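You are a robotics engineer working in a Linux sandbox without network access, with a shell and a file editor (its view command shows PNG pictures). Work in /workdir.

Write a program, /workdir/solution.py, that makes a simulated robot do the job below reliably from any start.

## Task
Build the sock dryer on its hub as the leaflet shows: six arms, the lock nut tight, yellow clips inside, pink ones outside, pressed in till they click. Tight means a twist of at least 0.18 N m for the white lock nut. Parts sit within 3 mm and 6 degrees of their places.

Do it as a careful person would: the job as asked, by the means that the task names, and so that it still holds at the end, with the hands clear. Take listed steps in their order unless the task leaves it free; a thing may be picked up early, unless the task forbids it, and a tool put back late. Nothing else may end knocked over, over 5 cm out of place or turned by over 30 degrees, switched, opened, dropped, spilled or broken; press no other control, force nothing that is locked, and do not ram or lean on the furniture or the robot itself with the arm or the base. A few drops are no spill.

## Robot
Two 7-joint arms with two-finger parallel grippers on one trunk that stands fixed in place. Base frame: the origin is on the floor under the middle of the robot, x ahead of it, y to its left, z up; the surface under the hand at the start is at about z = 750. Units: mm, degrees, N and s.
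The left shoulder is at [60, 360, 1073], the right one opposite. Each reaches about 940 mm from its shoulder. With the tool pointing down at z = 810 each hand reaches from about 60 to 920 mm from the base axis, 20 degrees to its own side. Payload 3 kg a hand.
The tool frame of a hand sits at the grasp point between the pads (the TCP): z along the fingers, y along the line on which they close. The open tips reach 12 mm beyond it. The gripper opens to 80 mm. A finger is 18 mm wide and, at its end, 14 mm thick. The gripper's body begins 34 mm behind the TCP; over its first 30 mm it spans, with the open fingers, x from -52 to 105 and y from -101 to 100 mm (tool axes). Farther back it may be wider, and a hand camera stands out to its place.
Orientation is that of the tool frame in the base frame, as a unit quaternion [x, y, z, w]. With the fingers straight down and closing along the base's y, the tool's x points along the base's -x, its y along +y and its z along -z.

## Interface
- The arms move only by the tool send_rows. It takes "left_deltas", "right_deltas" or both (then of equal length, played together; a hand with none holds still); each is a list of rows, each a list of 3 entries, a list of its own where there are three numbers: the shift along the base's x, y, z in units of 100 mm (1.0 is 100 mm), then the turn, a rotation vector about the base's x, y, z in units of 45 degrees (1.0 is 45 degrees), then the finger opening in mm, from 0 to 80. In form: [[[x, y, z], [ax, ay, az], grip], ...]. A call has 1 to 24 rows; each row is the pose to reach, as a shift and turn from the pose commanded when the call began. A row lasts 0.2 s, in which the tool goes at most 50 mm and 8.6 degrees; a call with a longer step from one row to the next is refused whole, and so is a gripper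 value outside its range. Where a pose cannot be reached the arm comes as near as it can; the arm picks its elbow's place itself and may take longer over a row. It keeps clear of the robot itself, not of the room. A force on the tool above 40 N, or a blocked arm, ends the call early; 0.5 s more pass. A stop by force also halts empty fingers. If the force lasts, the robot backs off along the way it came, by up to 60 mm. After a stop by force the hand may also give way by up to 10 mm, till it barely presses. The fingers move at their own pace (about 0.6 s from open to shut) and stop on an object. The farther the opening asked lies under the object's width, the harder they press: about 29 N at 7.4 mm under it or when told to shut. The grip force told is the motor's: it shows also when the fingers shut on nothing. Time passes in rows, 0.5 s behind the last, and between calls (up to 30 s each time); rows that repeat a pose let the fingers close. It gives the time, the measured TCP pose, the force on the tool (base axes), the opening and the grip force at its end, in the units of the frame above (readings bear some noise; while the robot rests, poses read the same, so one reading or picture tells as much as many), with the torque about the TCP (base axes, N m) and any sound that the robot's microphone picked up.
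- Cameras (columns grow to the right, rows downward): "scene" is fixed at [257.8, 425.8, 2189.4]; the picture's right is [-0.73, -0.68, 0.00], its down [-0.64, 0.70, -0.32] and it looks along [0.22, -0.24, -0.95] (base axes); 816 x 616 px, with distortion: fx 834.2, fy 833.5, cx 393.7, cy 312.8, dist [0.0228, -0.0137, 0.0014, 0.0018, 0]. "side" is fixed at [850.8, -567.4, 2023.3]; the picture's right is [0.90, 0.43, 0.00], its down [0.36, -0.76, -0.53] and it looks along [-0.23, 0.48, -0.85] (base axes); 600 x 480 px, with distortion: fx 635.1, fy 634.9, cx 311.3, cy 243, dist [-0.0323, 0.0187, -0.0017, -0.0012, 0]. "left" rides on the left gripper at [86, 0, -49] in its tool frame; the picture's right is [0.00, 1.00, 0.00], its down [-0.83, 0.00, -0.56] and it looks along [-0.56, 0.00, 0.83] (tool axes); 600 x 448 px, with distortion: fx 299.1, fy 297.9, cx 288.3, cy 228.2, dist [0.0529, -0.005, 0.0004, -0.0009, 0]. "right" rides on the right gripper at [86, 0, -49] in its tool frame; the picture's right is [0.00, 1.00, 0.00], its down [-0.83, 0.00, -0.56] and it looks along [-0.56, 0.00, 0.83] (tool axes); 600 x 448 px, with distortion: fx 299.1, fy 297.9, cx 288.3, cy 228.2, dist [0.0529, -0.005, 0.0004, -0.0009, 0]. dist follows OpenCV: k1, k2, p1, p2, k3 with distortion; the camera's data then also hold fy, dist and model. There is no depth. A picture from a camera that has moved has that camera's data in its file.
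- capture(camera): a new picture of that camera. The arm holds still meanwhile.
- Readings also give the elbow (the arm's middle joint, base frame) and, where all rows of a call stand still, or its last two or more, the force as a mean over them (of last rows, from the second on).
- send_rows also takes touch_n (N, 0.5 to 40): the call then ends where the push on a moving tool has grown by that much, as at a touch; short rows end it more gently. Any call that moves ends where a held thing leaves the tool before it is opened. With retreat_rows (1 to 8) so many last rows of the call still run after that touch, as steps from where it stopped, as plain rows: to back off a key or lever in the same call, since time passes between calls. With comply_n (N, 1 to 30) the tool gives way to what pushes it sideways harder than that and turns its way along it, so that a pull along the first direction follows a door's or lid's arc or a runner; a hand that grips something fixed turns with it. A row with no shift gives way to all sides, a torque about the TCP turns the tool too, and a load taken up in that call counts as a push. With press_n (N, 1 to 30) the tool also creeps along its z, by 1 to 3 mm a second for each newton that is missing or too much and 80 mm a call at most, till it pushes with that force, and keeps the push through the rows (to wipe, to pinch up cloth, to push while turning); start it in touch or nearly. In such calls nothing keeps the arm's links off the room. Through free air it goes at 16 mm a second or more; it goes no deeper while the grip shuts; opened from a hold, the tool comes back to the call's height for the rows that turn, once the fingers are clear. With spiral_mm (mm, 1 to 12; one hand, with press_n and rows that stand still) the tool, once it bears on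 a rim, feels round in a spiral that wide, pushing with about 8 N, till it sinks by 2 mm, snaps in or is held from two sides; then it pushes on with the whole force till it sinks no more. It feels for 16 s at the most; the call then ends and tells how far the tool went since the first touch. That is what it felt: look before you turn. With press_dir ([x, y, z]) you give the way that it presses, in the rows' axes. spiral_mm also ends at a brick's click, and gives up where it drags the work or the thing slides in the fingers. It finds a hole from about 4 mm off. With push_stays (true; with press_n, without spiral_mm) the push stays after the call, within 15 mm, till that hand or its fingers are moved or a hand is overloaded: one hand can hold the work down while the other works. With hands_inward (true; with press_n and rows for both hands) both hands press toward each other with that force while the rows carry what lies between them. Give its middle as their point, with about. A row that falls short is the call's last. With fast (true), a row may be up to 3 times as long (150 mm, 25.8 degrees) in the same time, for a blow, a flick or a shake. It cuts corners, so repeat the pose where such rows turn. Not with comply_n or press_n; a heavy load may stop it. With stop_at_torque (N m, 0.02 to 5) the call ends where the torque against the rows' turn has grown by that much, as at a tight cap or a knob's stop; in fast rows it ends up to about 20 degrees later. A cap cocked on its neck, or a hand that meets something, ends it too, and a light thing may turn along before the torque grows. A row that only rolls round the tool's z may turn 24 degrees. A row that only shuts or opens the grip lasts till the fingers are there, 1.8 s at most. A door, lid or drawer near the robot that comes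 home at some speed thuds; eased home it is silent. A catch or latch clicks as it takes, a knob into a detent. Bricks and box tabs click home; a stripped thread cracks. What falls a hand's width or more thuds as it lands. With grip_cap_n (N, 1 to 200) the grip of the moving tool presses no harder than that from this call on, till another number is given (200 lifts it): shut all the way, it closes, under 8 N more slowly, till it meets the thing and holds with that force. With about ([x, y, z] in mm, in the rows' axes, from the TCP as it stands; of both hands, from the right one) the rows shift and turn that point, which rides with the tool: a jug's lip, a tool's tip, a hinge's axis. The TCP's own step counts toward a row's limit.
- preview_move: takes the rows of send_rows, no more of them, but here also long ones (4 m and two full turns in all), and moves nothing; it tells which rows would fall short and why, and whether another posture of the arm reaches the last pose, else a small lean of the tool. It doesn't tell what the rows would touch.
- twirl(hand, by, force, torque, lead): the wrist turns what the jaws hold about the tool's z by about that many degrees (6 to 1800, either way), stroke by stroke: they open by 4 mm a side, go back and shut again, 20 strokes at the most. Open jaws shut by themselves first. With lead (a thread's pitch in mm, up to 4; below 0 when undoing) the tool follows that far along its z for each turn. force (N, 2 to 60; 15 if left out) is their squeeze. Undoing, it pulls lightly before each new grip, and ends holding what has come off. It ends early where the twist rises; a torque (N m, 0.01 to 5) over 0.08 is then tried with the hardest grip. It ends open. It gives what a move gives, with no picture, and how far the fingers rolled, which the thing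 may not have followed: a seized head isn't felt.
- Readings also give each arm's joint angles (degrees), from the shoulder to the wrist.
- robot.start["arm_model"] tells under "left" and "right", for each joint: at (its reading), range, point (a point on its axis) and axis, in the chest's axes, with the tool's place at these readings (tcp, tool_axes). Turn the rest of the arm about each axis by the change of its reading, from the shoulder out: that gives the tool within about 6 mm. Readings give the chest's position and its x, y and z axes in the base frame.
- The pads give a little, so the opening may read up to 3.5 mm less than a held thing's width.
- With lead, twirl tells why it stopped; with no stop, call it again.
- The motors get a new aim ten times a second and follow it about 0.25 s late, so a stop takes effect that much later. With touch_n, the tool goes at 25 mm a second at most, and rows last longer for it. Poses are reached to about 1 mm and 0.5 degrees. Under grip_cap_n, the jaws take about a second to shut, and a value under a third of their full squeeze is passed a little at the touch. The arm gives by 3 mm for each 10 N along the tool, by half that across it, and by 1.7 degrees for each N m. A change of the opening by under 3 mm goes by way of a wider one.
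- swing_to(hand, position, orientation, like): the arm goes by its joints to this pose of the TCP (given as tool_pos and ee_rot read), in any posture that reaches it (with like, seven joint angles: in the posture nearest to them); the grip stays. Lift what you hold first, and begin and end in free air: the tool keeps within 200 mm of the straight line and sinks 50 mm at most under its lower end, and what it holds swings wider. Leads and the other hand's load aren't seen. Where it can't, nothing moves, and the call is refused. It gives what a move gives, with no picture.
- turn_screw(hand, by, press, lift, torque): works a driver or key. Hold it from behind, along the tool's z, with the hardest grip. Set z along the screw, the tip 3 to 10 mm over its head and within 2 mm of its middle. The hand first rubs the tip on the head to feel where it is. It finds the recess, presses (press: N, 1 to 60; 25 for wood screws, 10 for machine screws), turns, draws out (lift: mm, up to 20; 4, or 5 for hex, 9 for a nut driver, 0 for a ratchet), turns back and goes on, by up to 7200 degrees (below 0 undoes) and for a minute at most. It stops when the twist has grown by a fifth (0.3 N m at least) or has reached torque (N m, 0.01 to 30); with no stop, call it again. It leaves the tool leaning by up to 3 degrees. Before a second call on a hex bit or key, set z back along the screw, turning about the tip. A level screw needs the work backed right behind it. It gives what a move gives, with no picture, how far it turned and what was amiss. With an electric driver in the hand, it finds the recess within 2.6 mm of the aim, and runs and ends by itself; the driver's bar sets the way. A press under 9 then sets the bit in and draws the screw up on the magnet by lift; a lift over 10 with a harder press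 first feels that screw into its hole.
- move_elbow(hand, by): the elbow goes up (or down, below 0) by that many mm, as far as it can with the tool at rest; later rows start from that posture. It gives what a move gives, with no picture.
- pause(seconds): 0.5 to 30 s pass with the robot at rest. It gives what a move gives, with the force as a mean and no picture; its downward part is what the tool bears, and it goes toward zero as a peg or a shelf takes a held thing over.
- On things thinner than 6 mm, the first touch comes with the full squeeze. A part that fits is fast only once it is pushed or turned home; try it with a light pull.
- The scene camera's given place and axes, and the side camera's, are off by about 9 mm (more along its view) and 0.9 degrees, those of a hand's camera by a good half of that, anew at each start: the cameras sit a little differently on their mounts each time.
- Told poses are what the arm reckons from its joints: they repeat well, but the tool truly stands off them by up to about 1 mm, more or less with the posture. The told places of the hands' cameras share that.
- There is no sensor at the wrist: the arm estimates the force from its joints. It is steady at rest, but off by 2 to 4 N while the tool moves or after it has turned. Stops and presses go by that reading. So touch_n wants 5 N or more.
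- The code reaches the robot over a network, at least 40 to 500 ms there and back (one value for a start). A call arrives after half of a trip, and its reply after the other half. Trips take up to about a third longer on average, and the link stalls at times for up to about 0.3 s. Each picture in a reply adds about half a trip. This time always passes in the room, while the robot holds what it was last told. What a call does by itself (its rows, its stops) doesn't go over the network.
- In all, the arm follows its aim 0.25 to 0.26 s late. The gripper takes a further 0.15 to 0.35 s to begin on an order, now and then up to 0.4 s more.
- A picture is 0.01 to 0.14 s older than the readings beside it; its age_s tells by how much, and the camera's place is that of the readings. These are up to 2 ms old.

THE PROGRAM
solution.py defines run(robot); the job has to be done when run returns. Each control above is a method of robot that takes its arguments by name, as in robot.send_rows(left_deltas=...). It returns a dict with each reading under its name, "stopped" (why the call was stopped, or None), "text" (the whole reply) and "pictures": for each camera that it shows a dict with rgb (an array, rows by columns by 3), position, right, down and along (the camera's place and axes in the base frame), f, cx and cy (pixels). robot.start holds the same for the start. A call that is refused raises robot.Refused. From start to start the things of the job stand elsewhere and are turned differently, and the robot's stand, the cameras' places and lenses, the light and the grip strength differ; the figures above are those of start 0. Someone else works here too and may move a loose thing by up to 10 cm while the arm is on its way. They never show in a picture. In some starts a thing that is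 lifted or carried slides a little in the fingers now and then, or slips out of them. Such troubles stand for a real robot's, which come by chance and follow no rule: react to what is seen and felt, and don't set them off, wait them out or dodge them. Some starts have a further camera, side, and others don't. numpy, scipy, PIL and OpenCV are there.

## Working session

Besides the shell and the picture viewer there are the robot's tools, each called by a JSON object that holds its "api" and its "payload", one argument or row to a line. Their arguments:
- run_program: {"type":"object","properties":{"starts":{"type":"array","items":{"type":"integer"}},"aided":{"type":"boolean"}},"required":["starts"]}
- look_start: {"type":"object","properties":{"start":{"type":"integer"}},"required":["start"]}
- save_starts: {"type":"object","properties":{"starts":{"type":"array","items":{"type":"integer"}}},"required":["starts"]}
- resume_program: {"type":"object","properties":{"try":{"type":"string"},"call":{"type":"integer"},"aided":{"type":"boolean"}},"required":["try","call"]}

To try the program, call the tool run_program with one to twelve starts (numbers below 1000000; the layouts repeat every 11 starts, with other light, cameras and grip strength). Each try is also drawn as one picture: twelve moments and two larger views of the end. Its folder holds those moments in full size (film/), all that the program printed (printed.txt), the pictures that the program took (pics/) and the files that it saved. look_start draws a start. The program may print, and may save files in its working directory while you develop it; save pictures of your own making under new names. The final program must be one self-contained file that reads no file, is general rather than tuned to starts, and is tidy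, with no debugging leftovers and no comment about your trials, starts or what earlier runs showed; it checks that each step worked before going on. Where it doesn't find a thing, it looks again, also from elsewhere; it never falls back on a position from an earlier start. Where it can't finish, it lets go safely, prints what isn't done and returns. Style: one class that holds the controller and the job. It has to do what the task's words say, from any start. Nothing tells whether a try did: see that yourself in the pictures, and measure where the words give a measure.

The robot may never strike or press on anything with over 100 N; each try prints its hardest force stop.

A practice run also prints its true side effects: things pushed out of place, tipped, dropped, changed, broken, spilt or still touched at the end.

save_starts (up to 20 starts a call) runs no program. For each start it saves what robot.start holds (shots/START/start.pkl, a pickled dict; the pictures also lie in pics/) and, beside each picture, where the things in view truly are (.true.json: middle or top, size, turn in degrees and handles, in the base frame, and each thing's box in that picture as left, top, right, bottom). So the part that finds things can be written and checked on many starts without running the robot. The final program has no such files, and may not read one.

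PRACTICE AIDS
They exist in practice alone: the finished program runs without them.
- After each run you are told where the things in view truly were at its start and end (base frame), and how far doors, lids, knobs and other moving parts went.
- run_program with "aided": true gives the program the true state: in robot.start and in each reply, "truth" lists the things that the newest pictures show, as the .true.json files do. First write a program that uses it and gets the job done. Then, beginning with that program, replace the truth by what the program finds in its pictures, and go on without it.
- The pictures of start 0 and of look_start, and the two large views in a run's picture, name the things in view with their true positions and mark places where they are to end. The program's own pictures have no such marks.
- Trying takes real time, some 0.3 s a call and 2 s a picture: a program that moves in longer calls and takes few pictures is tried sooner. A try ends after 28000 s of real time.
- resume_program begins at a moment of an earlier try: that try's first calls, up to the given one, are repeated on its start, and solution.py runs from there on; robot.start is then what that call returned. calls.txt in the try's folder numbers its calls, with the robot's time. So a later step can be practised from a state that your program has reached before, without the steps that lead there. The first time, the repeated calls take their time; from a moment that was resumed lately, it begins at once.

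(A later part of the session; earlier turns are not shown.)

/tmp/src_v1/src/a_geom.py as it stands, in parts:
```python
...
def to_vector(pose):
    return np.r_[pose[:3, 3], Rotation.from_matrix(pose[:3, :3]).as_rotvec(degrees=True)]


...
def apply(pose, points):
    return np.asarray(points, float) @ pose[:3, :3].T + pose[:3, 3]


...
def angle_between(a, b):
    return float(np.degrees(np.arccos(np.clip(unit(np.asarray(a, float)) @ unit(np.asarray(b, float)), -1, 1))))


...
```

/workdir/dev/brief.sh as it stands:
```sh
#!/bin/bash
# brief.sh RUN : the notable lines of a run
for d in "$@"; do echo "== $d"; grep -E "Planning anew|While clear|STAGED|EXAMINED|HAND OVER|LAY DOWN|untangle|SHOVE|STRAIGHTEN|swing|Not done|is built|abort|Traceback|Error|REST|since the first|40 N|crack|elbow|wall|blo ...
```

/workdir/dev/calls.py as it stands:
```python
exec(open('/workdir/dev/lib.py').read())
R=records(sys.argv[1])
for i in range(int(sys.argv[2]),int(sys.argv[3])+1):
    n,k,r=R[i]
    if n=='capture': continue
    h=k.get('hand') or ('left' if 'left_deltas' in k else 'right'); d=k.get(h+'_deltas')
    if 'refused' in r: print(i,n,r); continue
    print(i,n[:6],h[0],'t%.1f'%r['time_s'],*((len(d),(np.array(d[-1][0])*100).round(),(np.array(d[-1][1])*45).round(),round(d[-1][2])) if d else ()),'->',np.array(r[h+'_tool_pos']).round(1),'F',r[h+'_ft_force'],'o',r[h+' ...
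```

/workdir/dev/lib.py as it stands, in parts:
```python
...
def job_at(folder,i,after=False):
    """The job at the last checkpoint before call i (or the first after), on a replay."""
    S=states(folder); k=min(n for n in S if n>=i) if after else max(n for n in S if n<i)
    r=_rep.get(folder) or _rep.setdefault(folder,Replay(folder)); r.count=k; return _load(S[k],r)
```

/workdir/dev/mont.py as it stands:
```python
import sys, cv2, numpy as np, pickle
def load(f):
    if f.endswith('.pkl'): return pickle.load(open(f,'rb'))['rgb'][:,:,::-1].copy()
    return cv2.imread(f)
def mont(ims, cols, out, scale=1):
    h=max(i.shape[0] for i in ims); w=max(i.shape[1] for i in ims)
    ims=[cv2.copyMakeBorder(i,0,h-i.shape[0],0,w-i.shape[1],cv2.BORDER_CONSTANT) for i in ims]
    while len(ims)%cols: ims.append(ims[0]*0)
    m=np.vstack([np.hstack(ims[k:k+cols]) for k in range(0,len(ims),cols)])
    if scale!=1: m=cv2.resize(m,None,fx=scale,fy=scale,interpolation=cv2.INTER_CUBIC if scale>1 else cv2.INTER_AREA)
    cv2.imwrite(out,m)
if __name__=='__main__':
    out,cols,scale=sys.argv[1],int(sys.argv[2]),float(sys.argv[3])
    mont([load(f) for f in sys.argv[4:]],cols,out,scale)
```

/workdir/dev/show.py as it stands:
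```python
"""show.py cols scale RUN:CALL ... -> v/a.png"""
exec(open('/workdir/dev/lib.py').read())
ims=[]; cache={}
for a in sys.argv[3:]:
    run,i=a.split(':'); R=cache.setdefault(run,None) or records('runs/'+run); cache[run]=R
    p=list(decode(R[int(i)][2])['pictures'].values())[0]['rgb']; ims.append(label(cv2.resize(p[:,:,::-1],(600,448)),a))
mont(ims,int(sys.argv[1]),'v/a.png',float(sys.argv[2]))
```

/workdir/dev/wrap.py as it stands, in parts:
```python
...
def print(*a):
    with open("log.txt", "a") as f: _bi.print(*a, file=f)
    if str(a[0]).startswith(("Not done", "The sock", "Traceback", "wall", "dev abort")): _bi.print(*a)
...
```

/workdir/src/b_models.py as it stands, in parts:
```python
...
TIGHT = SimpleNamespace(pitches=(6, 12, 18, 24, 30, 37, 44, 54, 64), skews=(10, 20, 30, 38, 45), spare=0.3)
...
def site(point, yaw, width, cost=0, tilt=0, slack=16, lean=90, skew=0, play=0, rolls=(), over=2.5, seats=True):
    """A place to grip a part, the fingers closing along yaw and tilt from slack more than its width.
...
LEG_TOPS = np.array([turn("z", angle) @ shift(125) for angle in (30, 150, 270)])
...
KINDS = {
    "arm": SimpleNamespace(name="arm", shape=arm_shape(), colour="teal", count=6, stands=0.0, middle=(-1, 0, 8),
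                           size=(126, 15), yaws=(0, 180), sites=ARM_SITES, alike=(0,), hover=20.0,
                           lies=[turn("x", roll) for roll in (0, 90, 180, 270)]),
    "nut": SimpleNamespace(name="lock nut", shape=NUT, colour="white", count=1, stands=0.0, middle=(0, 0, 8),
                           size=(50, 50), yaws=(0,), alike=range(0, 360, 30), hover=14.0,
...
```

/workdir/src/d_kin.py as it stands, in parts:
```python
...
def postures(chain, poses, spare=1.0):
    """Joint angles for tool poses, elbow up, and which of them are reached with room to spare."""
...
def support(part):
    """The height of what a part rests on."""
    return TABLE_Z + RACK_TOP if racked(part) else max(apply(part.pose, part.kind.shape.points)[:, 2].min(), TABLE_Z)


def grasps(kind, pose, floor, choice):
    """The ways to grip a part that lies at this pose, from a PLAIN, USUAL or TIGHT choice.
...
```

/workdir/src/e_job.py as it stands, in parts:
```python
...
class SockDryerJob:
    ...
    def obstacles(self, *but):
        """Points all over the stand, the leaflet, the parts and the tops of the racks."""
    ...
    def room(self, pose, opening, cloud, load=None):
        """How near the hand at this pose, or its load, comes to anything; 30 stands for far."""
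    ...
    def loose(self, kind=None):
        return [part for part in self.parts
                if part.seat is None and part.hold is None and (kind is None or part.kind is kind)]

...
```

{"api": "run_program", "payload": {
  "starts": [127,129,130,131,132,133,134,135,136,137,138,139]
}}

```text
start 127: the program ran to its end; ended at 769 s after 301 calls; force stops 0; side effects: none; picture: runs/052_start127/film.png
truly, at the start (base frame, mm): teal dryer arm middle [583.0, 310.0, 758.0], turned -20.0 degrees; teal dryer arm middle [425.0, 388.0, 758.0], turned 175.0 degrees; teal dryer arm middle [722.0, 124.0, 758.0], turned 36.0 degrees; teal dryer arm middle [483.0, 153.0, 758.0], turned -67.0 degrees; teal dryer arm middle [728.0, 239.0, 758.0], turned 25.0 degrees; teal dryer arm middle [392.0, 152.0, 758.0], turned 111.0 degrees; yellow swivel clip middle [416.0, -311.0, 788.0], turned -26.0 degrees; yellow swivel clip middle [408.0, -355.0, 788.0], turned -15.0 degrees; yellow swivel clip middle [399.0, -399.0, 788.0], turned -4.0 degrees; yellow swivel clip middle [461.0, -320.0, 788.0], turned -23.0 degrees; yellow swivel clip middle [453.0, -364.0, 788.0], turned -12.0 degrees; yellow swivel clip middle [444.0, -408.0, 788.0], turned -1.0 degrees; pink swivel clip middle [638.0, -314.0, 788.0], turned 0.0 degrees; pink swivel clip middle [650.0, -357.0, 788.0], turned 11.0 degrees; pink swivel clip middle [662.0, -401.0, 788.0], turned 22.0 degrees; pink swivel clip middle [683.0, -302.0, 788.0], turned 3.0 degrees
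truly, at the end (base frame, mm): teal dryer arm middle [497.0, -91.0, 836.0], turned -151.0 degrees; teal dryer arm middle [497.0, -8.0, 836.0], turned 151.0 degrees; teal dryer arm middle [643.0, -8.0, 836.0], turned 30.0 degrees; teal dryer arm middle [570.0, -134.0, 836.0], turned -91.0 degrees; teal dryer arm middle [643.0, -92.0, 836.0], turned -30.0 degrees; teal dryer arm middle [571.0, 34.0, 836.0], turned 90.0 degrees; yellow swivel clip middle [497.0, -8.0, 867.0], turned -29.0 degrees; yellow swivel clip middle [497.0, -92.0, 867.0], turned 30.0 degrees; yellow swivel clip middle [570.0, -135.0, 867.0], turned 89.0 degrees; yellow swivel clip middle [644.0, -93.0, 867.0], turned -30.0 degrees; yellow swivel clip middle [644.0, -8.0, 867.0], turned 31.0 degrees; yellow swivel clip middle [571.0, 35.0, 867.0], turned 90.0 degrees; pink swivel clip middle [451.0, 17.0, 867.0], turned -29.0 degrees; pink swivel clip middle [689.0, 19.0, 867.0], turned 30.0 degrees; pink swivel clip middle [689.0, -119.0, 867.0], turned 150.0 degrees; pink swivel clip middle [451.0, -117.0, 867.0], turned 29.0 degrees
The sock dryer is built.
wall 1540 cpu 72

start 129: the program ran to its end; ended at 500 s after 155 calls; force stops 0; side effects: none; picture: runs/052_start129/film.png
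truly, at the start (base frame, mm): teal dryer arm middle [517.0, 188.0, 758.0], turned -95.0 degrees; teal dryer arm middle [594.0, 60.0, 758.0], turned -99.0 degrees; teal dryer arm middle [537.0, -84.0, 758.0], turned -99.0 degrees; teal dryer arm middle [697.0, 117.0, 758.0], turned -52.0 degrees; teal dryer arm middle [688.0, 286.0, 758.0], turned 22.0 degrees; teal dryer arm middle [812.0, 208.0, 758.0], turned 96.0 degrees; yellow swivel clip middle [557.0, -357.0, 788.0], turned 20.0 degrees; yellow swivel clip middle [582.0, -394.0, 788.0], turned 31.0 degrees; yellow swivel clip middle [608.0, -431.0, 788.0], turned 42.0 degrees; yellow swivel clip middle [595.0, -331.0, 788.0], turned 23.0 degrees; yellow swivel clip middle [620.0, -368.0, 788.0], turned 34.0 degrees; yellow swivel clip middle [646.0, -405.0, 788.0], turned 45.0 degrees; pink swivel clip middle [762.0, -308.0, 788.0], turned 0.0 degrees; pink swivel clip middle [774.0, -352.0, 788.0], turned 11.0 degrees; pink swivel clip middle [785.0, -395.0, 788.0], turned 22.0 degrees; pink swivel clip middle [807.0, -297.0, 788.0], turned 3.0 degrees
truly, at the end (base frame, mm): teal dryer arm middle [718.0, -184.0, 836.0], turned -92.0 degrees; teal dryer arm middle [673.0, 15.0, 758.0], turned -148.0 degrees; teal dryer arm middle [794.0, -59.0, 836.0], turned 29.0 degrees; teal dryer arm middle [647.0, -140.0, 836.0], turned -152.0 degrees; teal dryer arm middle [648.0, -56.0, 836.0], turned 148.0 degrees; teal dryer arm middle [722.0, -15.0, 836.0], turned 89.0 degrees; yellow swivel clip middle [557.0, -357.0, 788.0], turned 20.0 degrees; yellow swivel clip middle [582.0, -394.0, 788.0], turned 31.0 degrees; yellow swivel clip middle [608.0, -431.0, 788.0], turned 42.0 degrees; yellow swivel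 clip middle [595.0, -331.0, 788.0], turned 23.0 degrees; yellow swivel clip middle [620.0, -368.0, 788.0], turned 34.0 degrees; yellow swivel clip middle [646.0, -405.0, 788.0], turned 45.0 degrees; pink swivel clip middle [762.0, -308.0, 788.0], turned 0.0 degrees; pink swivel clip middle [774.0, -352.0, 788.0], turned 11.0 degrees; pink swivel clip middle [785.0, -395.0, 788.0], turned 22.0 degrees; pink swivel clip middle [807.0, -297.0, 788.0], turned 3.0 degrees
Not done: 1 x arm not mounted; 1 x lock nut not mounted; 6 x yellow clip not mounted; 6 x pink clip not mounted; the lock nut is not tight.
wall 2314 cpu 1542

start 130: the program ran to its end; ended at 831 s after 335 calls; force stops 0; side effects: none; picture: runs/052_start130/film.png
truly, at the start (base frame, mm): teal dryer arm middle [588.0, 174.0, 758.0], turned -105.0 degrees; teal dryer arm middle [439.0, -106.0, 758.0], turned -106.0 degrees; teal dryer arm middle [478.0, 201.0, 758.0], turned -126.0 degrees; teal dryer arm middle [819.0, 361.0, 758.0], turned -121.0 degrees; teal dryer arm middle [764.0, 155.0, 758.0], turned -86.0 degrees; teal dryer arm middle [567.0, 345.0, 758.0], turned 158.0 degrees; yellow swivel clip middle [474.0, -228.0, 788.0], turned -10.0 degrees; yellow swivel clip middle [478.0, -273.0, 788.0], turned 1.0 degrees; yellow swivel clip middle [482.0, -317.0, 788.0], turned 12.0 degrees; yellow swivel clip middle [520.0, -224.0, 788.0], turned -7.0 degrees; yellow swivel clip middle [524.0, -268.0, 788.0], turned 4.0 degrees; yellow swivel clip middle [528.0, -313.0, 788.0], turned 15.0 degrees; pink swivel clip middle [674.0, -300.0, 788.0], turned 5.0 degrees; pink swivel clip middle [689.0, -343.0, 788.0], turned 16.0 degrees; pink swivel clip middle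 [705.0, -385.0, 788.0], turned 27.0 degrees; pink swivel clip middle [717.0, -285.0, 788.0], turned 8.0 degrees
truly, at the end (base frame, mm): teal dryer arm middle [619.0, -134.0, 836.0], turned -90.0 degrees; teal dryer arm middle [694.0, -9.0, 836.0], turned 30.0 degrees; teal dryer arm middle [548.0, -7.0, 836.0], turned 149.0 degrees; teal dryer arm middle [547.0, -91.0, 836.0], turned -151.0 degrees; teal dryer arm middle [693.0, -93.0, 836.0], turned -30.0 degrees; teal dryer arm middle [621.0, 34.0, 836.0], turned 90.0 degrees; yellow swivel clip middle [693.0, -93.0, 867.0], turned -30.0 degrees; yellow swivel clip middle [546.0, -92.0, 867.0], turned 28.0 degrees; yellow swivel clip middle [694.0, -8.0, 867.0], turned 30.0 degrees; yellow swivel clip middle [547.0, -7.0, 867.0], turned -31.0 degrees; yellow swivel clip middle [619.0, -135.0, 867.0], turned 89.0 degrees; yellow swivel clip middle [621.0, 35.0, 867.0], turned 90.0 degrees; pink swivel clip middle [502.0, 20.0, 867.0], turned -31.0 degrees; pink swivel clip middle [738.0, -119.0, 867.0], turned -30.0 degrees; pink swivel clip middle [619.0, -187.0, 867.0], turned 90.0 degrees; pink swivel clip middle [500.0, -117.0, 867.0], turned 29.0 degrees
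The sock dryer is built.
wall 1632 cpu 107

start 131: the program ran to its end; ended at 1028 s after 399 calls; force stops 0; side effects: none; picture: runs/052_start131/film.png
truly, at the start (base frame, mm): teal dryer arm middle [618.0, 187.0, 758.0], turned -177.0 degrees; teal dryer arm middle [907.0, 218.0, 758.0], turned 12.0 degrees; teal dryer arm middle [558.0, 292.0, 758.0], turned -54.0 degrees; teal dryer arm middle [776.0, 160.0, 758.0], turned -176.0 degrees; teal dryer arm middle [703.0, 245.0, 758.0], turned -3.0 degrees; teal dryer arm middle [774.0, 337.0, 758.0], turned 60.0 degrees; yellow swivel clip middle [536.0, -197.0, 788.0], turned -20.0 degrees; yellow swivel clip middle [532.0, -242.0, 788.0], turned -9.0 degrees; yellow swivel clip middle [528.0, -287.0, 788.0], turned 2.0 degrees; yellow swivel clip middle [582.0, -201.0, 788.0], turned -17.0 degrees; yellow swivel clip middle [578.0, -246.0, 788.0], turned -6.0 degrees; yellow swivel clip middle [574.0, -291.0, 788.0], turned 5.0 degrees; pink swivel clip middle [793.0, -293.0, 788.0], turned -28.0 degrees; pink swivel clip middle [782.0, -336.0, 788.0], turned -17.0 degrees; pink swivel clip middle [772.0, -380.0, 788.0], turned -6.0 degrees; pink swivel clip middle [838.0, -303.0, 788.0], turned -25.0 degrees
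truly, at the end (base frame, mm): teal dryer arm middle [743.0, -92.0, 836.0], turned -30.0 degrees; teal dryer arm middle [596.0, -9.0, 836.0], turned 150.0 degrees; teal dryer arm middle [671.0, -135.0, 836.0], turned -90.0 degrees; teal dryer arm middle [598.0, -93.0, 836.0], turned -150.0 degrees; teal dryer arm middle [742.0, -8.0, 836.0], turned 31.0 degrees; teal dryer arm middle [669.0, 34.0, 836.0], turned 91.0 degrees; yellow swivel clip middle [669.0, 35.0, 867.0], turned 92.0 degrees; yellow swivel clip middle [744.0, -92.0, 867.0], turned -30.0 degrees; yellow swivel clip middle [671.0, -136.0, 867.0], turned 90.0 degrees; yellow swivel clip middle [596.0, -9.0, 867.0], turned -29.0 degrees; yellow swivel clip middle [743.0, -7.0, 867.0], turned 31.0 degrees; yellow swivel clip middle [597.0, -93.0, 867.0], turned 30.0 degrees; pink swivel clip middle [789.0, -118.0, 867.0], turned -30.0 degrees; pink swivel clip middle [668.0, 87.0, 867.0], turned 91.0 degrees; pink swivel clip middle [670.0, -188.0, 867.0], turned 90.0 degrees; pink swivel clip middle [788.0, 19.0, 867.0], turned 31.0 degrees
The sock dryer is built.
wall 2063 cpu 126

start 132: the program ran to its end; ended at 854 s after 325 calls; force stops 0; side effects: none; picture: runs/052_start132/film.png
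truly, at the start (base frame, mm): teal dryer arm middle [839.0, 180.0, 758.0], turned -88.0 degrees; teal dryer arm middle [680.0, 341.0, 758.0], turned -8.0 degrees; teal dryer arm middle [598.0, 502.0, 758.0], turned -49.0 degrees; teal dryer arm middle [816.0, 316.0, 758.0], turned -136.0 degrees; teal dryer arm middle [499.0, 416.0, 758.0], turned -69.0 degrees; teal dryer arm middle [829.0, 517.0, 758.0], turned 6.0 degrees; yellow swivel clip middle [546.0, -173.0, 788.0], turned -22.0 degrees; yellow swivel clip middle [540.0, -218.0, 788.0], turned -11.0 degrees; yellow swivel clip middle [535.0, -262.0, 788.0], turned 0.0 degrees; yellow swivel clip middle [591.0, -179.0, 788.0], turned -19.0 degrees; yellow swivel clip middle [586.0, -223.0, 788.0], turned -8.0 degrees; yellow swivel clip middle [580.0, -268.0, 788.0], turned 3.0 degrees; pink swivel clip middle [733.0, -62.0, 788.0], turned -21.0 degrees; pink swivel clip middle [729.0, -107.0, 788.0], turned -10.0 degrees; pink swivel clip middle [724.0, -151.0, 788.0], turned 1.0 degrees; pink swivel clip middle [779.0, -67.0, 788.0], turned -18.0 degrees
truly, at the end (base frame, mm): teal dryer arm middle [670.0, 184.0, 836.0], turned 91.0 degrees; teal dryer arm middle [743.0, 57.0, 836.0], turned -31.0 degrees; teal dryer arm middle [671.0, 15.0, 836.0], turned -89.0 degrees; teal dryer arm middle [597.0, 141.0, 836.0], turned 150.0 degrees; teal dryer arm middle [597.0, 57.0, 836.0], turned -150.0 degrees; teal dryer arm middle [743.0, 142.0, 836.0], turned 31.0 degrees; yellow swivel clip middle [744.0, 57.0, 867.0], turned -30.0 degrees; yellow swivel clip middle [744.0, 142.0, 867.0], turned 31.0 degrees; yellow swivel clip middle [597.0, 57.0, 867.0], turned 31.0 degrees; yellow swivel clip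 middle [597.0, 142.0, 867.0], turned -30.0 degrees; yellow swivel clip middle [670.0, 184.0, 867.0], turned 91.0 degrees; yellow swivel clip middle [671.0, 14.0, 867.0], turned 92.0 degrees; pink swivel clip middle [552.0, 168.0, 867.0], turned -30.0 degrees; pink swivel clip middle [669.0, 236.0, 867.0], turned -90.0 degrees; pink swivel clip middle [788.0, 168.0, 867.0], turned 30.0 degrees; pink swivel clip middle [789.0, 30.0, 867.0], turned -30.0 degrees
The sock dryer is built.
wall 1595 cpu 77

start 133: the program ran to its end; ended at 773 s after 305 calls; force stops 0; side effects: none; picture: runs/052_start133/film.png
truly, at the start (base frame, mm): teal dryer arm middle [369.0, 258.0, 758.0], turned -160.0 degrees; teal dryer arm middle [422.0, 348.0, 758.0], turned 20.0 degrees; teal dryer arm middle [411.0, 448.0, 758.0], turned 150.0 degrees; teal dryer arm middle [515.0, 320.0, 758.0], turned 92.0 degrees; teal dryer arm middle [655.0, 272.0, 758.0], turned 9.0 degrees; teal dryer arm middle [643.0, 393.0, 758.0], turned 43.0 degrees; yellow swivel clip middle [373.0, -143.0, 788.0], turned 2.0 degrees; yellow swivel clip middle [387.0, -186.0, 788.0], turned 13.0 degrees; yellow swivel clip middle [400.0, -229.0, 788.0], turned 24.0 degrees; yellow swivel clip middle [417.0, -129.0, 788.0], turned 5.0 degrees; yellow swivel clip middle [431.0, -172.0, 788.0], turned 16.0 degrees; yellow swivel clip middle [444.0, -215.0, 788.0], turned 27.0 degrees; pink swivel clip middle [549.0, -216.0, 788.0], turned -3.0 degrees; pink swivel clip middle [558.0, -260.0, 788.0], turned 8.0 degrees; pink swivel clip middle [567.0, -304.0, 788.0], turned 19.0 degrees; pink swivel clip middle [594.0, -207.0, 788.0], turned 0.0 degrees
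truly, at the end (base frame, mm): teal dryer arm middle [446.0, 8.0, 836.0], turned -150.0 degrees; teal dryer arm middle [592.0, 8.0, 836.0], turned -30.0 degrees; teal dryer arm middle [446.0, 92.0, 836.0], turned 151.0 degrees; teal dryer arm middle [520.0, 135.0, 836.0], turned 89.0 degrees; teal dryer arm middle [519.0, -34.0, 836.0], turned -91.0 degrees; teal dryer arm middle [592.0, 92.0, 836.0], turned 30.0 degrees; yellow swivel clip middle [593.0, 7.0, 867.0], turned -30.0 degrees; yellow swivel clip middle [446.0, 8.0, 867.0], turned 29.0 degrees; yellow swivel clip middle [520.0, 135.0, 867.0], turned 89.0 degrees; yellow swivel clip middle [445.0, 92.0, 867.0], turned -29.0 degrees; yellow swivel clip middle [593.0, 92.0, 867.0], turned 29.0 degrees; yellow swivel clip middle [519.0, -35.0, 867.0], turned 89.0 degrees; pink swivel clip middle [401.0, -18.0, 867.0], turned 29.0 degrees; pink swivel clip middle [521.0, 187.0, 867.0], turned 90.0 degrees; pink swivel clip middle [638.0, -19.0, 867.0], turned 150.0 degrees; pink swivel clip middle [638.0, 118.0, 867.0], turned 30.0 degrees
The sock dryer is built.
wall 1525 cpu 72

start 134: the program ran to its end; ended at 857 s after 333 calls; force stops 0; side effects: none; picture: runs/052_start134/film.png
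truly, at the start (base frame, mm): teal dryer arm middle [553.0, 189.0, 758.0], turned 20.0 degrees; teal dryer arm middle [709.0, 163.0, 758.0], turned -169.0 degrees; teal dryer arm middle [607.0, 328.0, 758.0], turned 25.0 degrees; teal dryer arm middle [838.0, 85.0, 758.0], turned -25.0 degrees; teal dryer arm middle [870.0, 232.0, 758.0], turned -56.0 degrees; teal dryer arm middle [778.0, 358.0, 758.0], turned 88.0 degrees; yellow swivel clip middle [523.0, -291.0, 788.0], turned -1.0 degrees; yellow swivel clip middle [533.0, -334.0, 788.0], turned 10.0 degrees; yellow swivel clip middle [544.0, -378.0, 788.0], turned 21.0 degrees; yellow swivel clip middle [567.0, -280.0, 788.0], turned 2.0 degrees; yellow swivel clip middle [578.0, -323.0, 788.0], turned 13.0 degrees; yellow swivel clip middle [589.0, -367.0, 788.0], turned 24.0 degrees; pink swivel clip middle [678.0, -270.0, 788.0], turned -24.0 degrees; pink swivel clip middle [672.0, -314.0, 788.0], turned -13.0 degrees; pink swivel clip middle [665.0, -359.0, 788.0], turned -2.0 degrees; pink swivel clip middle [724.0, -277.0, 788.0], turned -21.0 degrees
truly, at the end (base frame, mm): teal dryer arm middle [742.0, -7.0, 836.0], turned 31.0 degrees; teal dryer arm middle [668.0, 35.0, 836.0], turned 91.0 degrees; teal dryer arm middle [597.0, -92.0, 836.0], turned -150.0 degrees; teal dryer arm middle [743.0, -91.0, 836.0], turned -30.0 degrees; teal dryer arm middle [670.0, -134.0, 836.0], turned -90.0 degrees; teal dryer arm middle [596.0, -8.0, 836.0], turned 151.0 degrees; yellow swivel clip middle [743.0, -92.0, 867.0], turned -30.0 degrees; yellow swivel clip middle [743.0, -6.0, 867.0], turned 31.0 degrees; yellow swivel clip middle [670.0, -134.0, 867.0], turned 90.0 degrees; yellow swivel clip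 middle [596.0, -7.0, 867.0], turned -29.0 degrees; yellow swivel clip middle [596.0, -92.0, 867.0], turned 31.0 degrees; yellow swivel clip middle [668.0, 36.0, 867.0], turned 91.0 degrees; pink swivel clip middle [550.0, 18.0, 867.0], turned -29.0 degrees; pink swivel clip middle [551.0, -118.0, 867.0], turned 30.0 degrees; pink swivel clip middle [670.0, -186.0, 867.0], turned 90.0 degrees; pink swivel clip middle [787.0, 20.0, 867.0], turned 31.0 degrees
The sock dryer is built.
wall 1748 cpu 109

start 135: the program ran to its end; ended at 964 s after 341 calls; force stops 0; side effects: none; picture: runs/052_start135/film.png
truly, at the start (base frame, mm): teal dryer arm middle [706.0, 92.0, 758.0], turned -147.0 degrees; teal dryer arm middle [556.0, 161.0, 758.0], turned -176.0 degrees; teal dryer arm middle [552.0, 248.0, 758.0], turned -167.0 degrees; teal dryer arm middle [767.0, 188.0, 758.0], turned -168.0 degrees; teal dryer arm middle [602.0, 328.0, 758.0], turned -175.0 degrees; teal dryer arm middle [785.0, 308.0, 758.0], turned -34.0 degrees; yellow swivel clip middle [507.0, -249.0, 788.0], turned -14.0 degrees; yellow swivel clip middle [508.0, -294.0, 788.0], turned -3.0 degrees; yellow swivel clip middle [509.0, -339.0, 788.0], turned 8.0 degrees; yellow swivel clip middle [553.0, -248.0, 788.0], turned -11.0 degrees; yellow swivel clip middle [554.0, -293.0, 788.0], turned 0.0 degrees; yellow swivel clip middle [555.0, -338.0, 788.0], turned 11.0 degrees; pink swivel clip middle [654.0, -381.0, 788.0], turned -2.0 degrees; pink swivel clip middle [664.0, -425.0, 788.0], turned 9.0 degrees; pink swivel clip middle [674.0, -469.0, 788.0], turned 20.0 degrees; pink swivel clip middle [699.0, -371.0, 788.0], turned 1.0 degrees
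truly, at the end (base frame, mm): teal dryer arm middle [671.0, -184.0, 836.0], turned -89.0 degrees; teal dryer arm middle [743.0, -57.0, 836.0], turned 30.0 degrees; teal dryer arm middle [598.0, -57.0, 836.0], turned 150.0 degrees; teal dryer arm middle [597.0, -142.0, 836.0], turned -150.0 degrees; teal dryer arm middle [671.0, -15.0, 836.0], turned 89.0 degrees; teal dryer arm middle [743.0, -142.0, 836.0], turned -31.0 degrees; yellow swivel clip middle [744.0, -143.0, 867.0], turned -31.0 degrees; yellow swivel clip middle [744.0, -57.0, 867.0], turned 31.0 degrees; yellow swivel clip middle [597.0, -142.0, 867.0], turned 30.0 degrees; yellow swivel clip middle [597.0, -57.0, 867.0], turned -30.0 degrees; yellow swivel clip middle [671.0, -184.0, 867.0], turned 91.0 degrees; yellow swivel clip middle [671.0, -14.0, 867.0], turned 90.0 degrees; pink swivel clip middle [552.0, -31.0, 867.0], turned -29.0 degrees; pink swivel clip middle [672.0, 38.0, 867.0], turned 90.0 degrees; pink swivel clip middle [788.0, -169.0, 867.0], turned 149.0 degrees; pink swivel clip middle [789.0, -31.0, 867.0], turned 30.0 degrees
The sock dryer is built.
wall 1804 cpu 97

start 136: the program ran to its end; ended at 771 s after 310 calls; force stops 0; side effects: none; picture: runs/052_start136/film.png
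truly, at the start (base frame, mm): teal dryer arm middle [521.0, 190.0, 758.0], turned 88.0 degrees; teal dryer arm middle [698.0, 386.0, 758.0], turned -163.0 degrees; teal dryer arm middle [541.0, 327.0, 758.0], turned -43.0 degrees; teal dryer arm middle [718.0, 236.0, 758.0], turned 37.0 degrees; teal dryer arm middle [540.0, 437.0, 758.0], turned 13.0 degrees; teal dryer arm middle [833.0, 381.0, 758.0], turned 106.0 degrees; yellow swivel clip middle [542.0, -185.0, 788.0], turned 0.0 degrees; yellow swivel clip middle [554.0, -228.0, 788.0], turned 11.0 degrees; yellow swivel clip middle [565.0, -272.0, 788.0], turned 22.0 degrees; yellow swivel clip middle [587.0, -173.0, 788.0], turned 3.0 degrees; yellow swivel clip middle [598.0, -217.0, 788.0], turned 14.0 degrees; yellow swivel clip middle [610.0, -260.0, 788.0], turned 25.0 degrees; pink swivel clip middle [670.0, -155.0, 788.0], turned -11.0 degrees; pink swivel clip middle [673.0, -200.0, 788.0], turned 0.0 degrees; pink swivel clip middle [676.0, -245.0, 788.0], turned 11.0 degrees; pink swivel clip middle [716.0, -152.0, 788.0], turned -8.0 degrees
truly, at the end (base frame, mm): teal dryer arm middle [597.0, 9.0, 836.0], turned -150.0 degrees; teal dryer arm middle [597.0, 92.0, 836.0], turned 150.0 degrees; teal dryer arm middle [670.0, -34.0, 836.0], turned -90.0 degrees; teal dryer arm middle [670.0, 135.0, 836.0], turned 90.0 degrees; teal dryer arm middle [742.0, 8.0, 836.0], turned -30.0 degrees; teal dryer arm middle [743.0, 92.0, 836.0], turned 30.0 degrees; yellow swivel clip middle [743.0, 7.0, 867.0], turned -30.0 degrees; yellow swivel clip middle [596.0, 9.0, 867.0], turned 30.0 degrees; yellow swivel clip middle [670.0, 136.0, 867.0], turned 90.0 degrees; yellow swivel clip middle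 [744.0, 93.0, 867.0], turned 30.0 degrees; yellow swivel clip middle [596.0, 93.0, 867.0], turned -30.0 degrees; yellow swivel clip middle [670.0, -35.0, 867.0], turned 91.0 degrees; pink swivel clip middle [671.0, 188.0, 867.0], turned -91.0 degrees; pink swivel clip middle [789.0, 119.0, 867.0], turned 31.0 degrees; pink swivel clip middle [670.0, -87.0, 867.0], turned 90.0 degrees; pink swivel clip middle [788.0, -19.0, 867.0], turned -31.0 degrees
The sock dryer is built.
wall 1516 cpu 73

start 137: the program ran to its end; ended at 914 s after 356 calls; force stops 0; side effects: none; picture: runs/052_start137/film.png
truly, at the start (base frame, mm): teal dryer arm middle [552.0, 142.0, 758.0], turned -78.0 degrees; teal dryer arm middle [586.0, 303.0, 758.0], turned -8.0 degrees; teal dryer arm middle [547.0, 252.0, 758.0], turned 5.0 degrees; teal dryer arm middle [472.0, 150.0, 758.0], turned -107.0 degrees; teal dryer arm middle [747.0, 119.0, 758.0], turned 150.0 degrees; teal dryer arm middle [779.0, 239.0, 758.0], turned 94.0 degrees; yellow swivel clip middle [469.0, -286.0, 788.0], turned -5.0 degrees; yellow swivel clip middle [477.0, -331.0, 788.0], turned 6.0 degrees; yellow swivel clip middle [485.0, -375.0, 788.0], turned 17.0 degrees; yellow swivel clip middle [515.0, -278.0, 788.0], turned -2.0 degrees; yellow swivel clip middle [522.0, -323.0, 788.0], turned 9.0 degrees; yellow swivel clip middle [530.0, -367.0, 788.0], turned 20.0 degrees; pink swivel clip middle [608.0, -315.0, 788.0], turned 7.0 degrees; pink swivel clip middle [625.0, -356.0, 788.0], turned 18.0 degrees; pink swivel clip middle [642.0, -398.0, 788.0], turned 29.0 degrees; pink swivel clip middle [650.0, -297.0, 788.0], turned 10.0 degrees
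truly, at the end (base frame, mm): teal dryer arm middle [619.0, -184.0, 836.0], turned -90.0 degrees; teal dryer arm middle [692.0, -143.0, 836.0], turned -30.0 degrees; teal dryer arm middle [693.0, -59.0, 836.0], turned 30.0 degrees; teal dryer arm middle [547.0, -142.0, 836.0], turned -150.0 degrees; teal dryer arm middle [548.0, -58.0, 836.0], turned 150.0 degrees; teal dryer arm middle [621.0, -16.0, 836.0], turned 89.0 degrees; yellow swivel clip middle [693.0, -143.0, 867.0], turned -30.0 degrees; yellow swivel clip middle [694.0, -58.0, 867.0], turned 30.0 degrees; yellow swivel clip middle [621.0, -15.0, 867.0], turned 89.0 degrees; yellow swivel clip middle [547.0, -57.0, 867.0], turned -30.0 degrees; yellow swivel clip middle [546.0, -142.0, 867.0], turned 30.0 degrees; yellow swivel clip middle [619.0, -185.0, 867.0], turned 91.0 degrees; pink swivel clip middle [738.0, -169.0, 867.0], turned -29.0 degrees; pink swivel clip middle [501.0, -168.0, 867.0], turned 30.0 degrees; pink swivel clip middle [620.0, -237.0, 867.0], turned 90.0 degrees; pink swivel clip middle [622.0, 37.0, 867.0], turned 90.0 degrees
The sock dryer is built.
wall 1738 cpu 94

start 138: the program ran to its end; ended at 924 s after 323 calls; force stops 0; side effects: none; picture: runs/052_start138/film.png
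truly, at the start (base frame, mm): teal dryer arm middle [583.0, 310.0, 758.0], turned -20.0 degrees; teal dryer arm middle [425.0, 388.0, 758.0], turned 175.0 degrees; teal dryer arm middle [722.0, 124.0, 758.0], turned 36.0 degrees; teal dryer arm middle [483.0, 153.0, 758.0], turned -67.0 degrees; teal dryer arm middle [728.0, 239.0, 758.0], turned 25.0 degrees; teal dryer arm middle [392.0, 152.0, 758.0], turned 111.0 degrees; yellow swivel clip middle [416.0, -311.0, 788.0], turned -26.0 degrees; yellow swivel clip middle [408.0, -355.0, 788.0], turned -15.0 degrees; yellow swivel clip middle [399.0, -399.0, 788.0], turned -4.0 degrees; yellow swivel clip middle [461.0, -320.0, 788.0], turned -23.0 degrees; yellow swivel clip middle [453.0, -364.0, 788.0], turned -12.0 degrees; yellow swivel clip middle [444.0, -408.0, 788.0], turned -1.0 degrees; pink swivel clip middle [638.0, -314.0, 788.0], turned 0.0 degrees; pink swivel clip middle [650.0, -357.0, 788.0], turned 11.0 degrees; pink swivel clip middle [662.0, -401.0, 788.0], turned 22.0 degrees; pink swivel clip middle [683.0, -302.0, 788.0], turned 3.0 degrees
truly, at the end (base frame, mm): teal dryer arm middle [571.0, -134.0, 836.0], turned -90.0 degrees; teal dryer arm middle [497.0, -8.0, 836.0], turned 150.0 degrees; teal dryer arm middle [643.0, -7.0, 836.0], turned 31.0 degrees; teal dryer arm middle [498.0, -92.0, 836.0], turned -150.0 degrees; teal dryer arm middle [644.0, -92.0, 836.0], turned -29.0 degrees; teal dryer arm middle [570.0, 34.0, 836.0], turned 90.0 degrees; yellow swivel clip middle [644.0, -92.0, 867.0], turned -30.0 degrees; yellow swivel clip middle [643.0, -7.0, 867.0], turned 31.0 degrees; yellow swivel clip middle [570.0, 35.0, 867.0], turned 90.0 degrees; yellow swivel clip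 middle [497.0, -8.0, 867.0], turned -30.0 degrees; yellow swivel clip middle [497.0, -93.0, 867.0], turned 31.0 degrees; yellow swivel clip middle [571.0, -135.0, 867.0], turned 90.0 degrees; pink swivel clip middle [451.0, 18.0, 867.0], turned -30.0 degrees; pink swivel clip middle [688.0, 20.0, 867.0], turned 31.0 degrees; pink swivel clip middle [690.0, -118.0, 867.0], turned -29.0 degrees; pink swivel clip middle [452.0, -119.0, 867.0], turned 30.0 degrees
The sock dryer is built.
wall 1759 cpu 91

start 139: the program ran to its end; ended at 901 s after 311 calls; force stops 0; side effects: none; picture: runs/052_start139/film.png
truly, at the start (base frame, mm): teal dryer arm middle [226.0, 202.0, 758.0], turned 129.0 degrees; teal dryer arm middle [371.0, 269.0, 758.0], turned -73.0 degrees; teal dryer arm middle [326.0, 410.0, 758.0], turned 45.0 degrees; teal dryer arm middle [576.0, 295.0, 758.0], turned 9.0 degrees; teal dryer arm middle [580.0, 147.0, 758.0], turned -85.0 degrees; teal dryer arm middle [569.0, 375.0, 758.0], turned 7.0 degrees; yellow swivel clip middle [291.0, -217.0, 788.0], turned -5.0 degrees; yellow swivel clip middle [299.0, -262.0, 788.0], turned 6.0 degrees; yellow swivel clip middle [306.0, -306.0, 788.0], turned 17.0 degrees; yellow swivel clip middle [337.0, -210.0, 788.0], turned -2.0 degrees; yellow swivel clip middle [344.0, -254.0, 788.0], turned 9.0 degrees; yellow swivel clip middle [352.0, -299.0, 788.0], turned 20.0 degrees; pink swivel clip middle [461.0, -166.0, 788.0], turned -22.0 degrees; pink swivel clip middle [456.0, -211.0, 788.0], turned -11.0 degrees; pink swivel clip middle [450.0, -255.0, 788.0], turned 0.0 degrees; pink swivel clip middle [507.0, -171.0, 788.0], turned -19.0 degrees
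truly, at the end (base frame, mm): teal dryer arm middle [420.0, 135.0, 836.0], turned 91.0 degrees; teal dryer arm middle [421.0, -33.0, 836.0], turned -90.0 degrees; teal dryer arm middle [348.0, 8.0, 836.0], turned -150.0 degrees; teal dryer arm middle [493.0, 93.0, 836.0], turned 30.0 degrees; teal dryer arm middle [346.0, 92.0, 836.0], turned 151.0 degrees; teal dryer arm middle [493.0, 8.0, 836.0], turned -31.0 degrees; yellow swivel clip middle [494.0, 8.0, 867.0], turned -31.0 degrees; yellow swivel clip middle [346.0, 92.0, 867.0], turned -29.0 degrees; yellow swivel clip middle [421.0, -34.0, 867.0], turned 90.0 degrees; yellow swivel clip middle [347.0, 8.0, 867.0], turned 31.0 degrees; yellow swivel clip middle [494.0, 93.0, 867.0], turned 30.0 degrees; yellow swivel clip middle [420.0, 136.0, 867.0], turned 91.0 degrees; pink swivel clip middle [539.0, -19.0, 867.0], turned -31.0 degrees; pink swivel clip middle [539.0, 119.0, 867.0], turned 30.0 degrees; pink swivel clip middle [300.0, 117.0, 867.0], turned 151.0 degrees; pink swivel clip middle [419.0, 188.0, 867.0], turned -90.0 degrees
The sock dryer is built.
wall 1741 cpu 72
```

```bash
cd /workdir && cp dev/old/final_v9.py solution.py; bash dev/brief.sh runs/052_start129; grep -n -E "PICK|slipped|EXAMINED|SHOVE" runs/052_start129/log.txt | cut -c1-170 | head -30
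```

```text
== runs/052_start129
[24 63s] elbow right [[16.0, 25.0, 0.0, 106.0, 37.0, 41.0, 53.0], [62.0, 39.0, -55.0, 103.0, 69.0, 60.0, 38.0]] [  29.48 -117.34   35.79]
[73 181s] elbow left [[-25.0, -59.0, -0.0, 142.0, 0.0, 97.0, -25.0], [20.0, -66.0, -22.0, 140.0, -20.0, 104.0, 6.0]] [  28.47 -213.51   38.07]
Planning anew: the arm is not where it was seen.
[97 231s] EXAMINED arm [674.  19. 758.] [ 672.06   17.84  750.27    0.83   -2.88 -138.35] score 0.75 0.75
[98 265s] elbow left [[-25.0, -59.0, -0.0, 142.0, 0.0, 97.0, -25.0], [25.0, -68.0, -23.0, 140.0, -22.0, 106.0, 10.0]] [  21.65 -240.5    48.14]
[118 343s]   to REST [660.   2.] cost 270
[140 395s] SHOVE arm left [ 672.   18.  750.    1.   -3. -138.] -> [ 656.  -14.  750.    1.   -3. -136.] [708.  90. 769. -31.  26.  96.] -112 4
[154 465s] EXAMINED arm [673.  13. 758.] [ 672.36   12.6   750.34    0.64   -3.05 -147.89] score 0.52 0.68
Planning anew: no further arm can be reached.
Not done: 1 x arm not mounted; 1 x lock nut not mounted; 6 x yellow clip not mounted; 6 x pink clip not mounted; the lock nut is not tight.
wall 2314 cpu 1542
26:[34 86s] PICK arm left [812. 207. 750.  -0.  -0.  96.] site (26, 0, 11.7) [0. 1. 0.] lean 12 twist 0 cost 30
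36:[47 117s] PICK arm left [699. 115. 750.   0.  -0. -52.] site (-24, 0, 11.7) [0. 1. 0.] lean 0 twist 0 cost 0
46:[59 144s] PICK arm left [690. 284. 750.   0.  -0.  22.] site (-24, 0, 11.7) [0. 1. 0.] lean 0 twist 0 cost 5
56:[72 173s] PICK arm right [594.  58. 750.   0.  -0. -99.] site (-24, 0, 11.7) [0. 1. 0.] lean 24 twist 0 cost 46
69:[97 231s] EXAMINED arm [674.  19. 758.] [ 672.06   17.84  750.27    0.83   -2.88 -138.35] score 0.75 0.75
70:[97 231s] PICK arm right [518. 186. 750.   0.  -0. -95.] site (-24, 0, 11.7) [0. 1. 0.] lean 0 twist 0 cost 17
81:[111 292s] PICK arm left [537. -86. 750.   0.  -0. -99.] site (0, 0, 11.7) [0. 1. 0.] lean 44 twist 45 cost 184
88:[126 362s] PICK arm right [660.   2. 828.   0.   0. 120.] site (-24, 0, 11.7) [0. 1. 0.] lean 0 twist 0 cost 18
98:[140 395s] SHOVE arm left [ 672.   18.  750.    1.   -3. -138.] -> [ 656.  -14.  750.    1.   -3. -136.] [708.  90. 769. -31.  26.  96.] -112 4
103:[154 465s] EXAMINED arm [673.  13. 758.] [ 672.36   12.6   750.34    0.64   -3.05 -147.89] score 0.52 0.68
```

```bash
cd /workdir && cat dev/lib.py; cut -d' ' -f1 runs/052_start129/states.txt | uniq | tr '\n' ' '; sed -n '56,69p;96,104p' runs/052_start129/log.txt | cut -c1-160; python3 dev/calls.py runs/052_start129 141 147; python3 dev/show.py 3 0.8 052_start129:75 052_start129:143 052_start129:154 2>&1 | tail -1; sed -n '73,77p;141,155p' runs/052_start129/calls.txt | tr '\n' ';'
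```

```text
import os; os.environ['OPENBLAS_NUM_THREADS']='1'
import pickle,sys,glob,json,time; sys.path.insert(0,'/workdir/dev')
for f in sorted(glob.glob('/workdir/src/*.py')): exec(compile(open(f).read(),f,'exec'))
from mont import mont
np.set_printoptions(suppress=True,linewidth=200,precision=2)
def overlay(shot,items,k=3,crop=None,raw=None):
    im=cv2.resize((shot.rgb if raw is None else raw).astype(np.uint8)[:,:,::-1].copy(),None,fx=k,fy=k,interpolation=cv2.INTER_CUBIC); al=[]
    for shape,pose in items:
        i,o=visible_edges(shape,apply(inverse(pose),shot.pose[:3,3])); uv=(project(shot,apply(pose,shape.points[i]))+.5)*k-.5; al.append(uv)
        for p in uv: cv2.circle(im,(int(p[0]*8),int(p[1]*8)),6,(0,0,255),-1,cv2.LINE_AA,3)
    if crop:
        c=(al[0].min(0)+al[0].max(0))/2; x=int(np.clip(c[0]-crop[0]/2,0,im.shape[1]-crop[0])); y=int(np.clip(c[1]-crop[1]/2,0,im.shape[0]-crop[1])); im=im[y:y+crop[1],x:x+crop[0]]
    return im
def truth(i):
    seen={}
    for f in glob.glob(f'/workdir/shots/{i}/pics/*.true.json'):
        for t in json.load(open(f))['things']: seen[(t['name'],tuple(t['centre']))]=t
    return list(seen.values())
def records(folder):
    out=[]
    with open(folder+'/record.pk','rb') as f:
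        while True:
            try: out.append(pickle.load(f))
            except Exception: return out
def decode(r):
    return {**r,'pictures':{c:{**p,'rgb':cv2.imdecode(p['rgb'],1)} for c,p in r['pictures'].items()}}
class End(BaseException): pass
class Replay:
    class Refused(Exception): pass
    def __init__(self,folder,stop=10**9):
        self.rec=records(folder); self.start=decode(self.rec[0][2]); self.count=0; self.stop=stop
    def __getattr__(self,name):
        def call(**kw):
            self.count+=1
            if self.count>=min(len(self.rec),self.stop+1): raise End('end of record')
            n,k,r=self.rec[self.count]
            if n!=name: raise End(f'diverged at {self.count}: {name} vs {n}')
            if 'refused' in r: raise self.Refused(r['refused'])
            return decode(r)
        return call
def _log(self,*a): print("[%d]"%getattr(self.robot,'count',0),*[round(float(x),2) if isinstance(x,(float,np.floating)) else x for x in a])
SockDryerJob.log=_log
def label(im,t):
    im=im.copy(); cv2.putText(im,str(t),(5,22),0,.7,(0,0,0),4); cv2.putText(im,str(t),(5,22),0,.7,(0,255,255),1); return im
def calib(folder):
    """The job after prepare(), cached."""
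    f=folder+'/calib.pk'
    if not os.path.exists(f):
        job=SockDryerJob(Replay(folder)); job.log=lambda *a:None; job.prepare()
        pickle.dump(dict(jig=job.jig,leaflet=job.leaflet,hands=[{k:getattr(h,k) for k in ('casts','offset','bias','mount','camera','calibrated')} for h in job.hands]),open(f,'wb'))
    c=pickle.load(open(f,'rb')); job=SockDryerJob(Replay(folder)); job.jig,job.leaflet=c['jig'],c['leaflet']
    for h,d in zip(job.hands,c['hands']): vars(h).update(d)
    return job
def shot_at(job,i):
    R=job.robot.rec; assert R[i][0]=='capture',R[i][0]
    j=i
    while R[j][0]=='capture' or 'refused' in R[j][2] or 'time_s' not in R[j][2]: j-=1
    job.reading=R[j][2]; job.robot.count=i-1
    return job.snap(job.hands[R[i][1]['camera']=='right'])
_w=open('/workdir/dev/wrap.py').read(); exec("import pickle as _pickle, io as _io, base64 as _b64, zlib as _zlib\n"+_w[_w.index('def _shared'):_w.index('_seen =')])
def states(folder): return {int(l.split()[0]):l.split()[1] for l in open(folder+'/states.txt')}
_rep={}
def job_at(folder,i,after=False):
    """The job at the last checkpoint before call i (or the first after), on a replay."""
    S=states(folder); k=min(n for n in S if n>=i) if after else max(n for n in S if n<i)
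    r=_rep.get(folder) or _rep.setdefault(folder,Replay(folder)); r.count=k; return _load(S[k],r)
0 34 47 59 72 76 111 126 140 145 154 [72 173s] PICK arm right [594.  58. 750.   0.  -0. -99.] site (-24, 0, 11.7) [0. 1. 0.] lean 24 twist 0 cost 46
[73 181s] elbow left [[-25.0, -59.0, -0.0, 142.0, 0.0, 97.0, -25.0], [20.0, -66.0, -22.0, 140.0, -20.0, 104.0, 6.0]] [  28.47 -213.51   38.07]
[76 187s]    again arm [594.  58. 750.   0.  -0. -99.] score 0.0 view 1.0 col 0.0 d 128 moved [0. 0.]
[76 187s]   hover [ 0.  0.  0. -0.  0.  0.] d 342.2 known False
Planning anew: the arm is not where it was seen.
[78 191s] look [595.  59. 750.] [1, 0, 0, 0]
[80 194s] look [ 475. -216.  750.] [1, 0, 0, 0]
[82 197s] look [ 628. -356.  750.] [1, 0, 0, 0]
[84 201s] look [ 834. -347.  750.] [1, 0, 0, 0]
[86 204s] look [ 974. -194.  750.] [1, 0, 0, 0]
[89 214s] look [974.  -9. 750.] [1, 0, 0, 0]
[91 217s] look [834. 143. 750.] [1, 0, 0, 0]
[91 217s]    found arm [ 673.   18.  750.    0.   -0. -138.] d 354
[97 231s] EXAMINED arm [674.  19. 758.] [ 672.06   17.84  750.27    0.83   -2.88 -138.35] score 0.75 0.75
[137 392s]   insert [-0.05  0.6  -0.35] F [-1.9 -2.9  8.2] 
[140 395s]   seen arm [-0.17 -1.06  0.   -0.95] score 0.8 view 1.0 col 0.94
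[140 395s] SHOVE arm left [ 672.   18.  750.    1.   -3. -138.] -> [ 656.  -14.  750.    1.   -3. -136.] [708.  90. 769. -31.  26.  96.] -112 4
[143 436s]   hover [-0. -0. -0.  0.  0. -0.] d 0 known True
[147 448s] look [657. -13. 750.] [1, 0, 0, 0]
[147 448s]    found arm [ 672.   13.  750.   -0.   -0. -148.] d 351
[149 452s]   seen arm [-0.03 -1.09 -0.   -0.94] score 0.84 view 0.92 col 0.95
[154 465s] EXAMINED arm [673.  13. 758.] [ 672.36   12.6   750.34    0.64   -3.05 -147.89] score 0.52 0.68
Planning anew: no further arm can be reached.
141 send_r r t430.1 19 [-502. -388.  351.] [  0.  -0. -29.] 26 -> [ 270.1 -458.4 1229.8] F [0.7, 0.5, -2.0] o 26.4 J [ -3 -60 -12 141 -10  99 -10] 
142 send_r l t435.6 22 [ 434. -347. -428.] [-31.  26.  96.] 0 -> [703.9 112.2 802.8] F [0.6, 0.7, -0.9] o 0.0 J [  1  45  19 101  44  28  74] 
144 send_r l t440.9 20 [-17. -59. -33.] [-0.  0.  0.] 0 -> [687.5  53.3 770.2] F [-0.1, -0.8, 0.5] o 0.0 J [ 6 50 21 99 46 22 76] 
145 send_r l t442.7 5 [-2. 27. 32.] [-0.  0.  0.] 0 -> [685.1  79.9 801.6] F [-0.8, -1.1, 1.9] o 0.0 J [  2  44  22 104  45  24  76] 
146 send_r l t448.1 22 [-207.  -93.  130.] [ 48. -41. -91.] 80 -> [478.2 -12.8 932.5] F [0.5, -0.3, 1.3] o 79.6 J [ 36   9   6 133 -34  26  71] 
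IndexError: list index out of range
73 180.6 s send_rows;74 182.3 s move_elbow;75 187.2 s send_rows;76 187.6 s capture;77 190.6 s send_rows;141 430.1 s send_rows;142 435.6 s send_rows;143 435.9 s capture;144 440.9 s send_rows;145 442.7 s send_rows;146 448.1 s send_rows;147 448.5 s capture;148 452.4 s send_rows;149 452.7 s capture;150 455.7 s send_rows;151 456.0 s capture;152 460.8 s send_rows;153 465.0 s send_rows;154 465.3 s capture;155 499.6 s send_rows;
```

```bash
cd /workdir && python3 dev/show.py 3 0.9 052_start129:143 052_start129:151 052_start129:154; nproc; cat > dev/under.py <<'E'
exec(open('/workdir/dev/lib.py').read())
job=job_at('runs/052_start129',141); job.log=lambda *a:None
part=job.loose(KINDS['arm'])[0]
print(to_vector(job.jig), [apply(job.jig@t,(0,0,0)).round() for t in LEG_TOPS], to_vector(job.leaflet), support(part))
print([(p.kind.name,p.pose[:3,3].round()) for p in job.parts if p.kind is KINDS['nut']])
cloud=job.obstacles(); others=job.obstacles(part)
res=[]
for g in grasps(part.kind,part.pose,support(part),TIGHT):
    res.append((job.room(g.pose,g.opening,cloud),job.room(g.pose,g.opening,others),g.site.point,g.twist,round(angle_between(g.pose[:3,2],(0,0,-1))),[bool(postures(h.chain,[g.pose],0.3)[1][0]) for h in job.hands]))
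for r in sorted(res,key=lambda r:-r[0])[:8]: print(r)
E
python3 dev/under.py
```

```text
2
[ 719.85 -101.81  828.      0.      0.     30.  ] [array([782.,   6., 828.]), array([ 595., -102.,  828.]), array([ 782., -210.,  828.])] [935.34   0.88 750.    -0.    -0.    14.27] 750.0
[('lock nut', array([ 579., -228.,  750.]))]
(2.7449406214321854, 2.7449406214321854, (-24, 0, 11.7), 45, 54, [True, False])
(-0.7806246623482664, -0.7806246623482664, (-50, 0, 11.7), 20, 54, [True, False])
(-0.9680149334488881, -0.9680149334488881, (-24, 0, 11.7), 38, 54, [True, False])
(-5.791895020040016, -5.791895020040016, (-24, 0, 11.7), 45, 44, [True, False])
(-6.557436905250201, -6.557436905250201, (-24, 0, 11.7), 30, 54, [True, False])
(-7.69924781009987, -7.69924781009987, (0, 0, 11.7), 45, 54, [True, False])
(np.float64(-8.13932908685615), np.float64(-8.13932908685615), (-24, 0, 11.7), 45, 64, [True, False])
(np.float64(-8.242153307295439), np.float64(-8.242153307295439), (0, 0, 11.7), 45, 64, [True, False])
```

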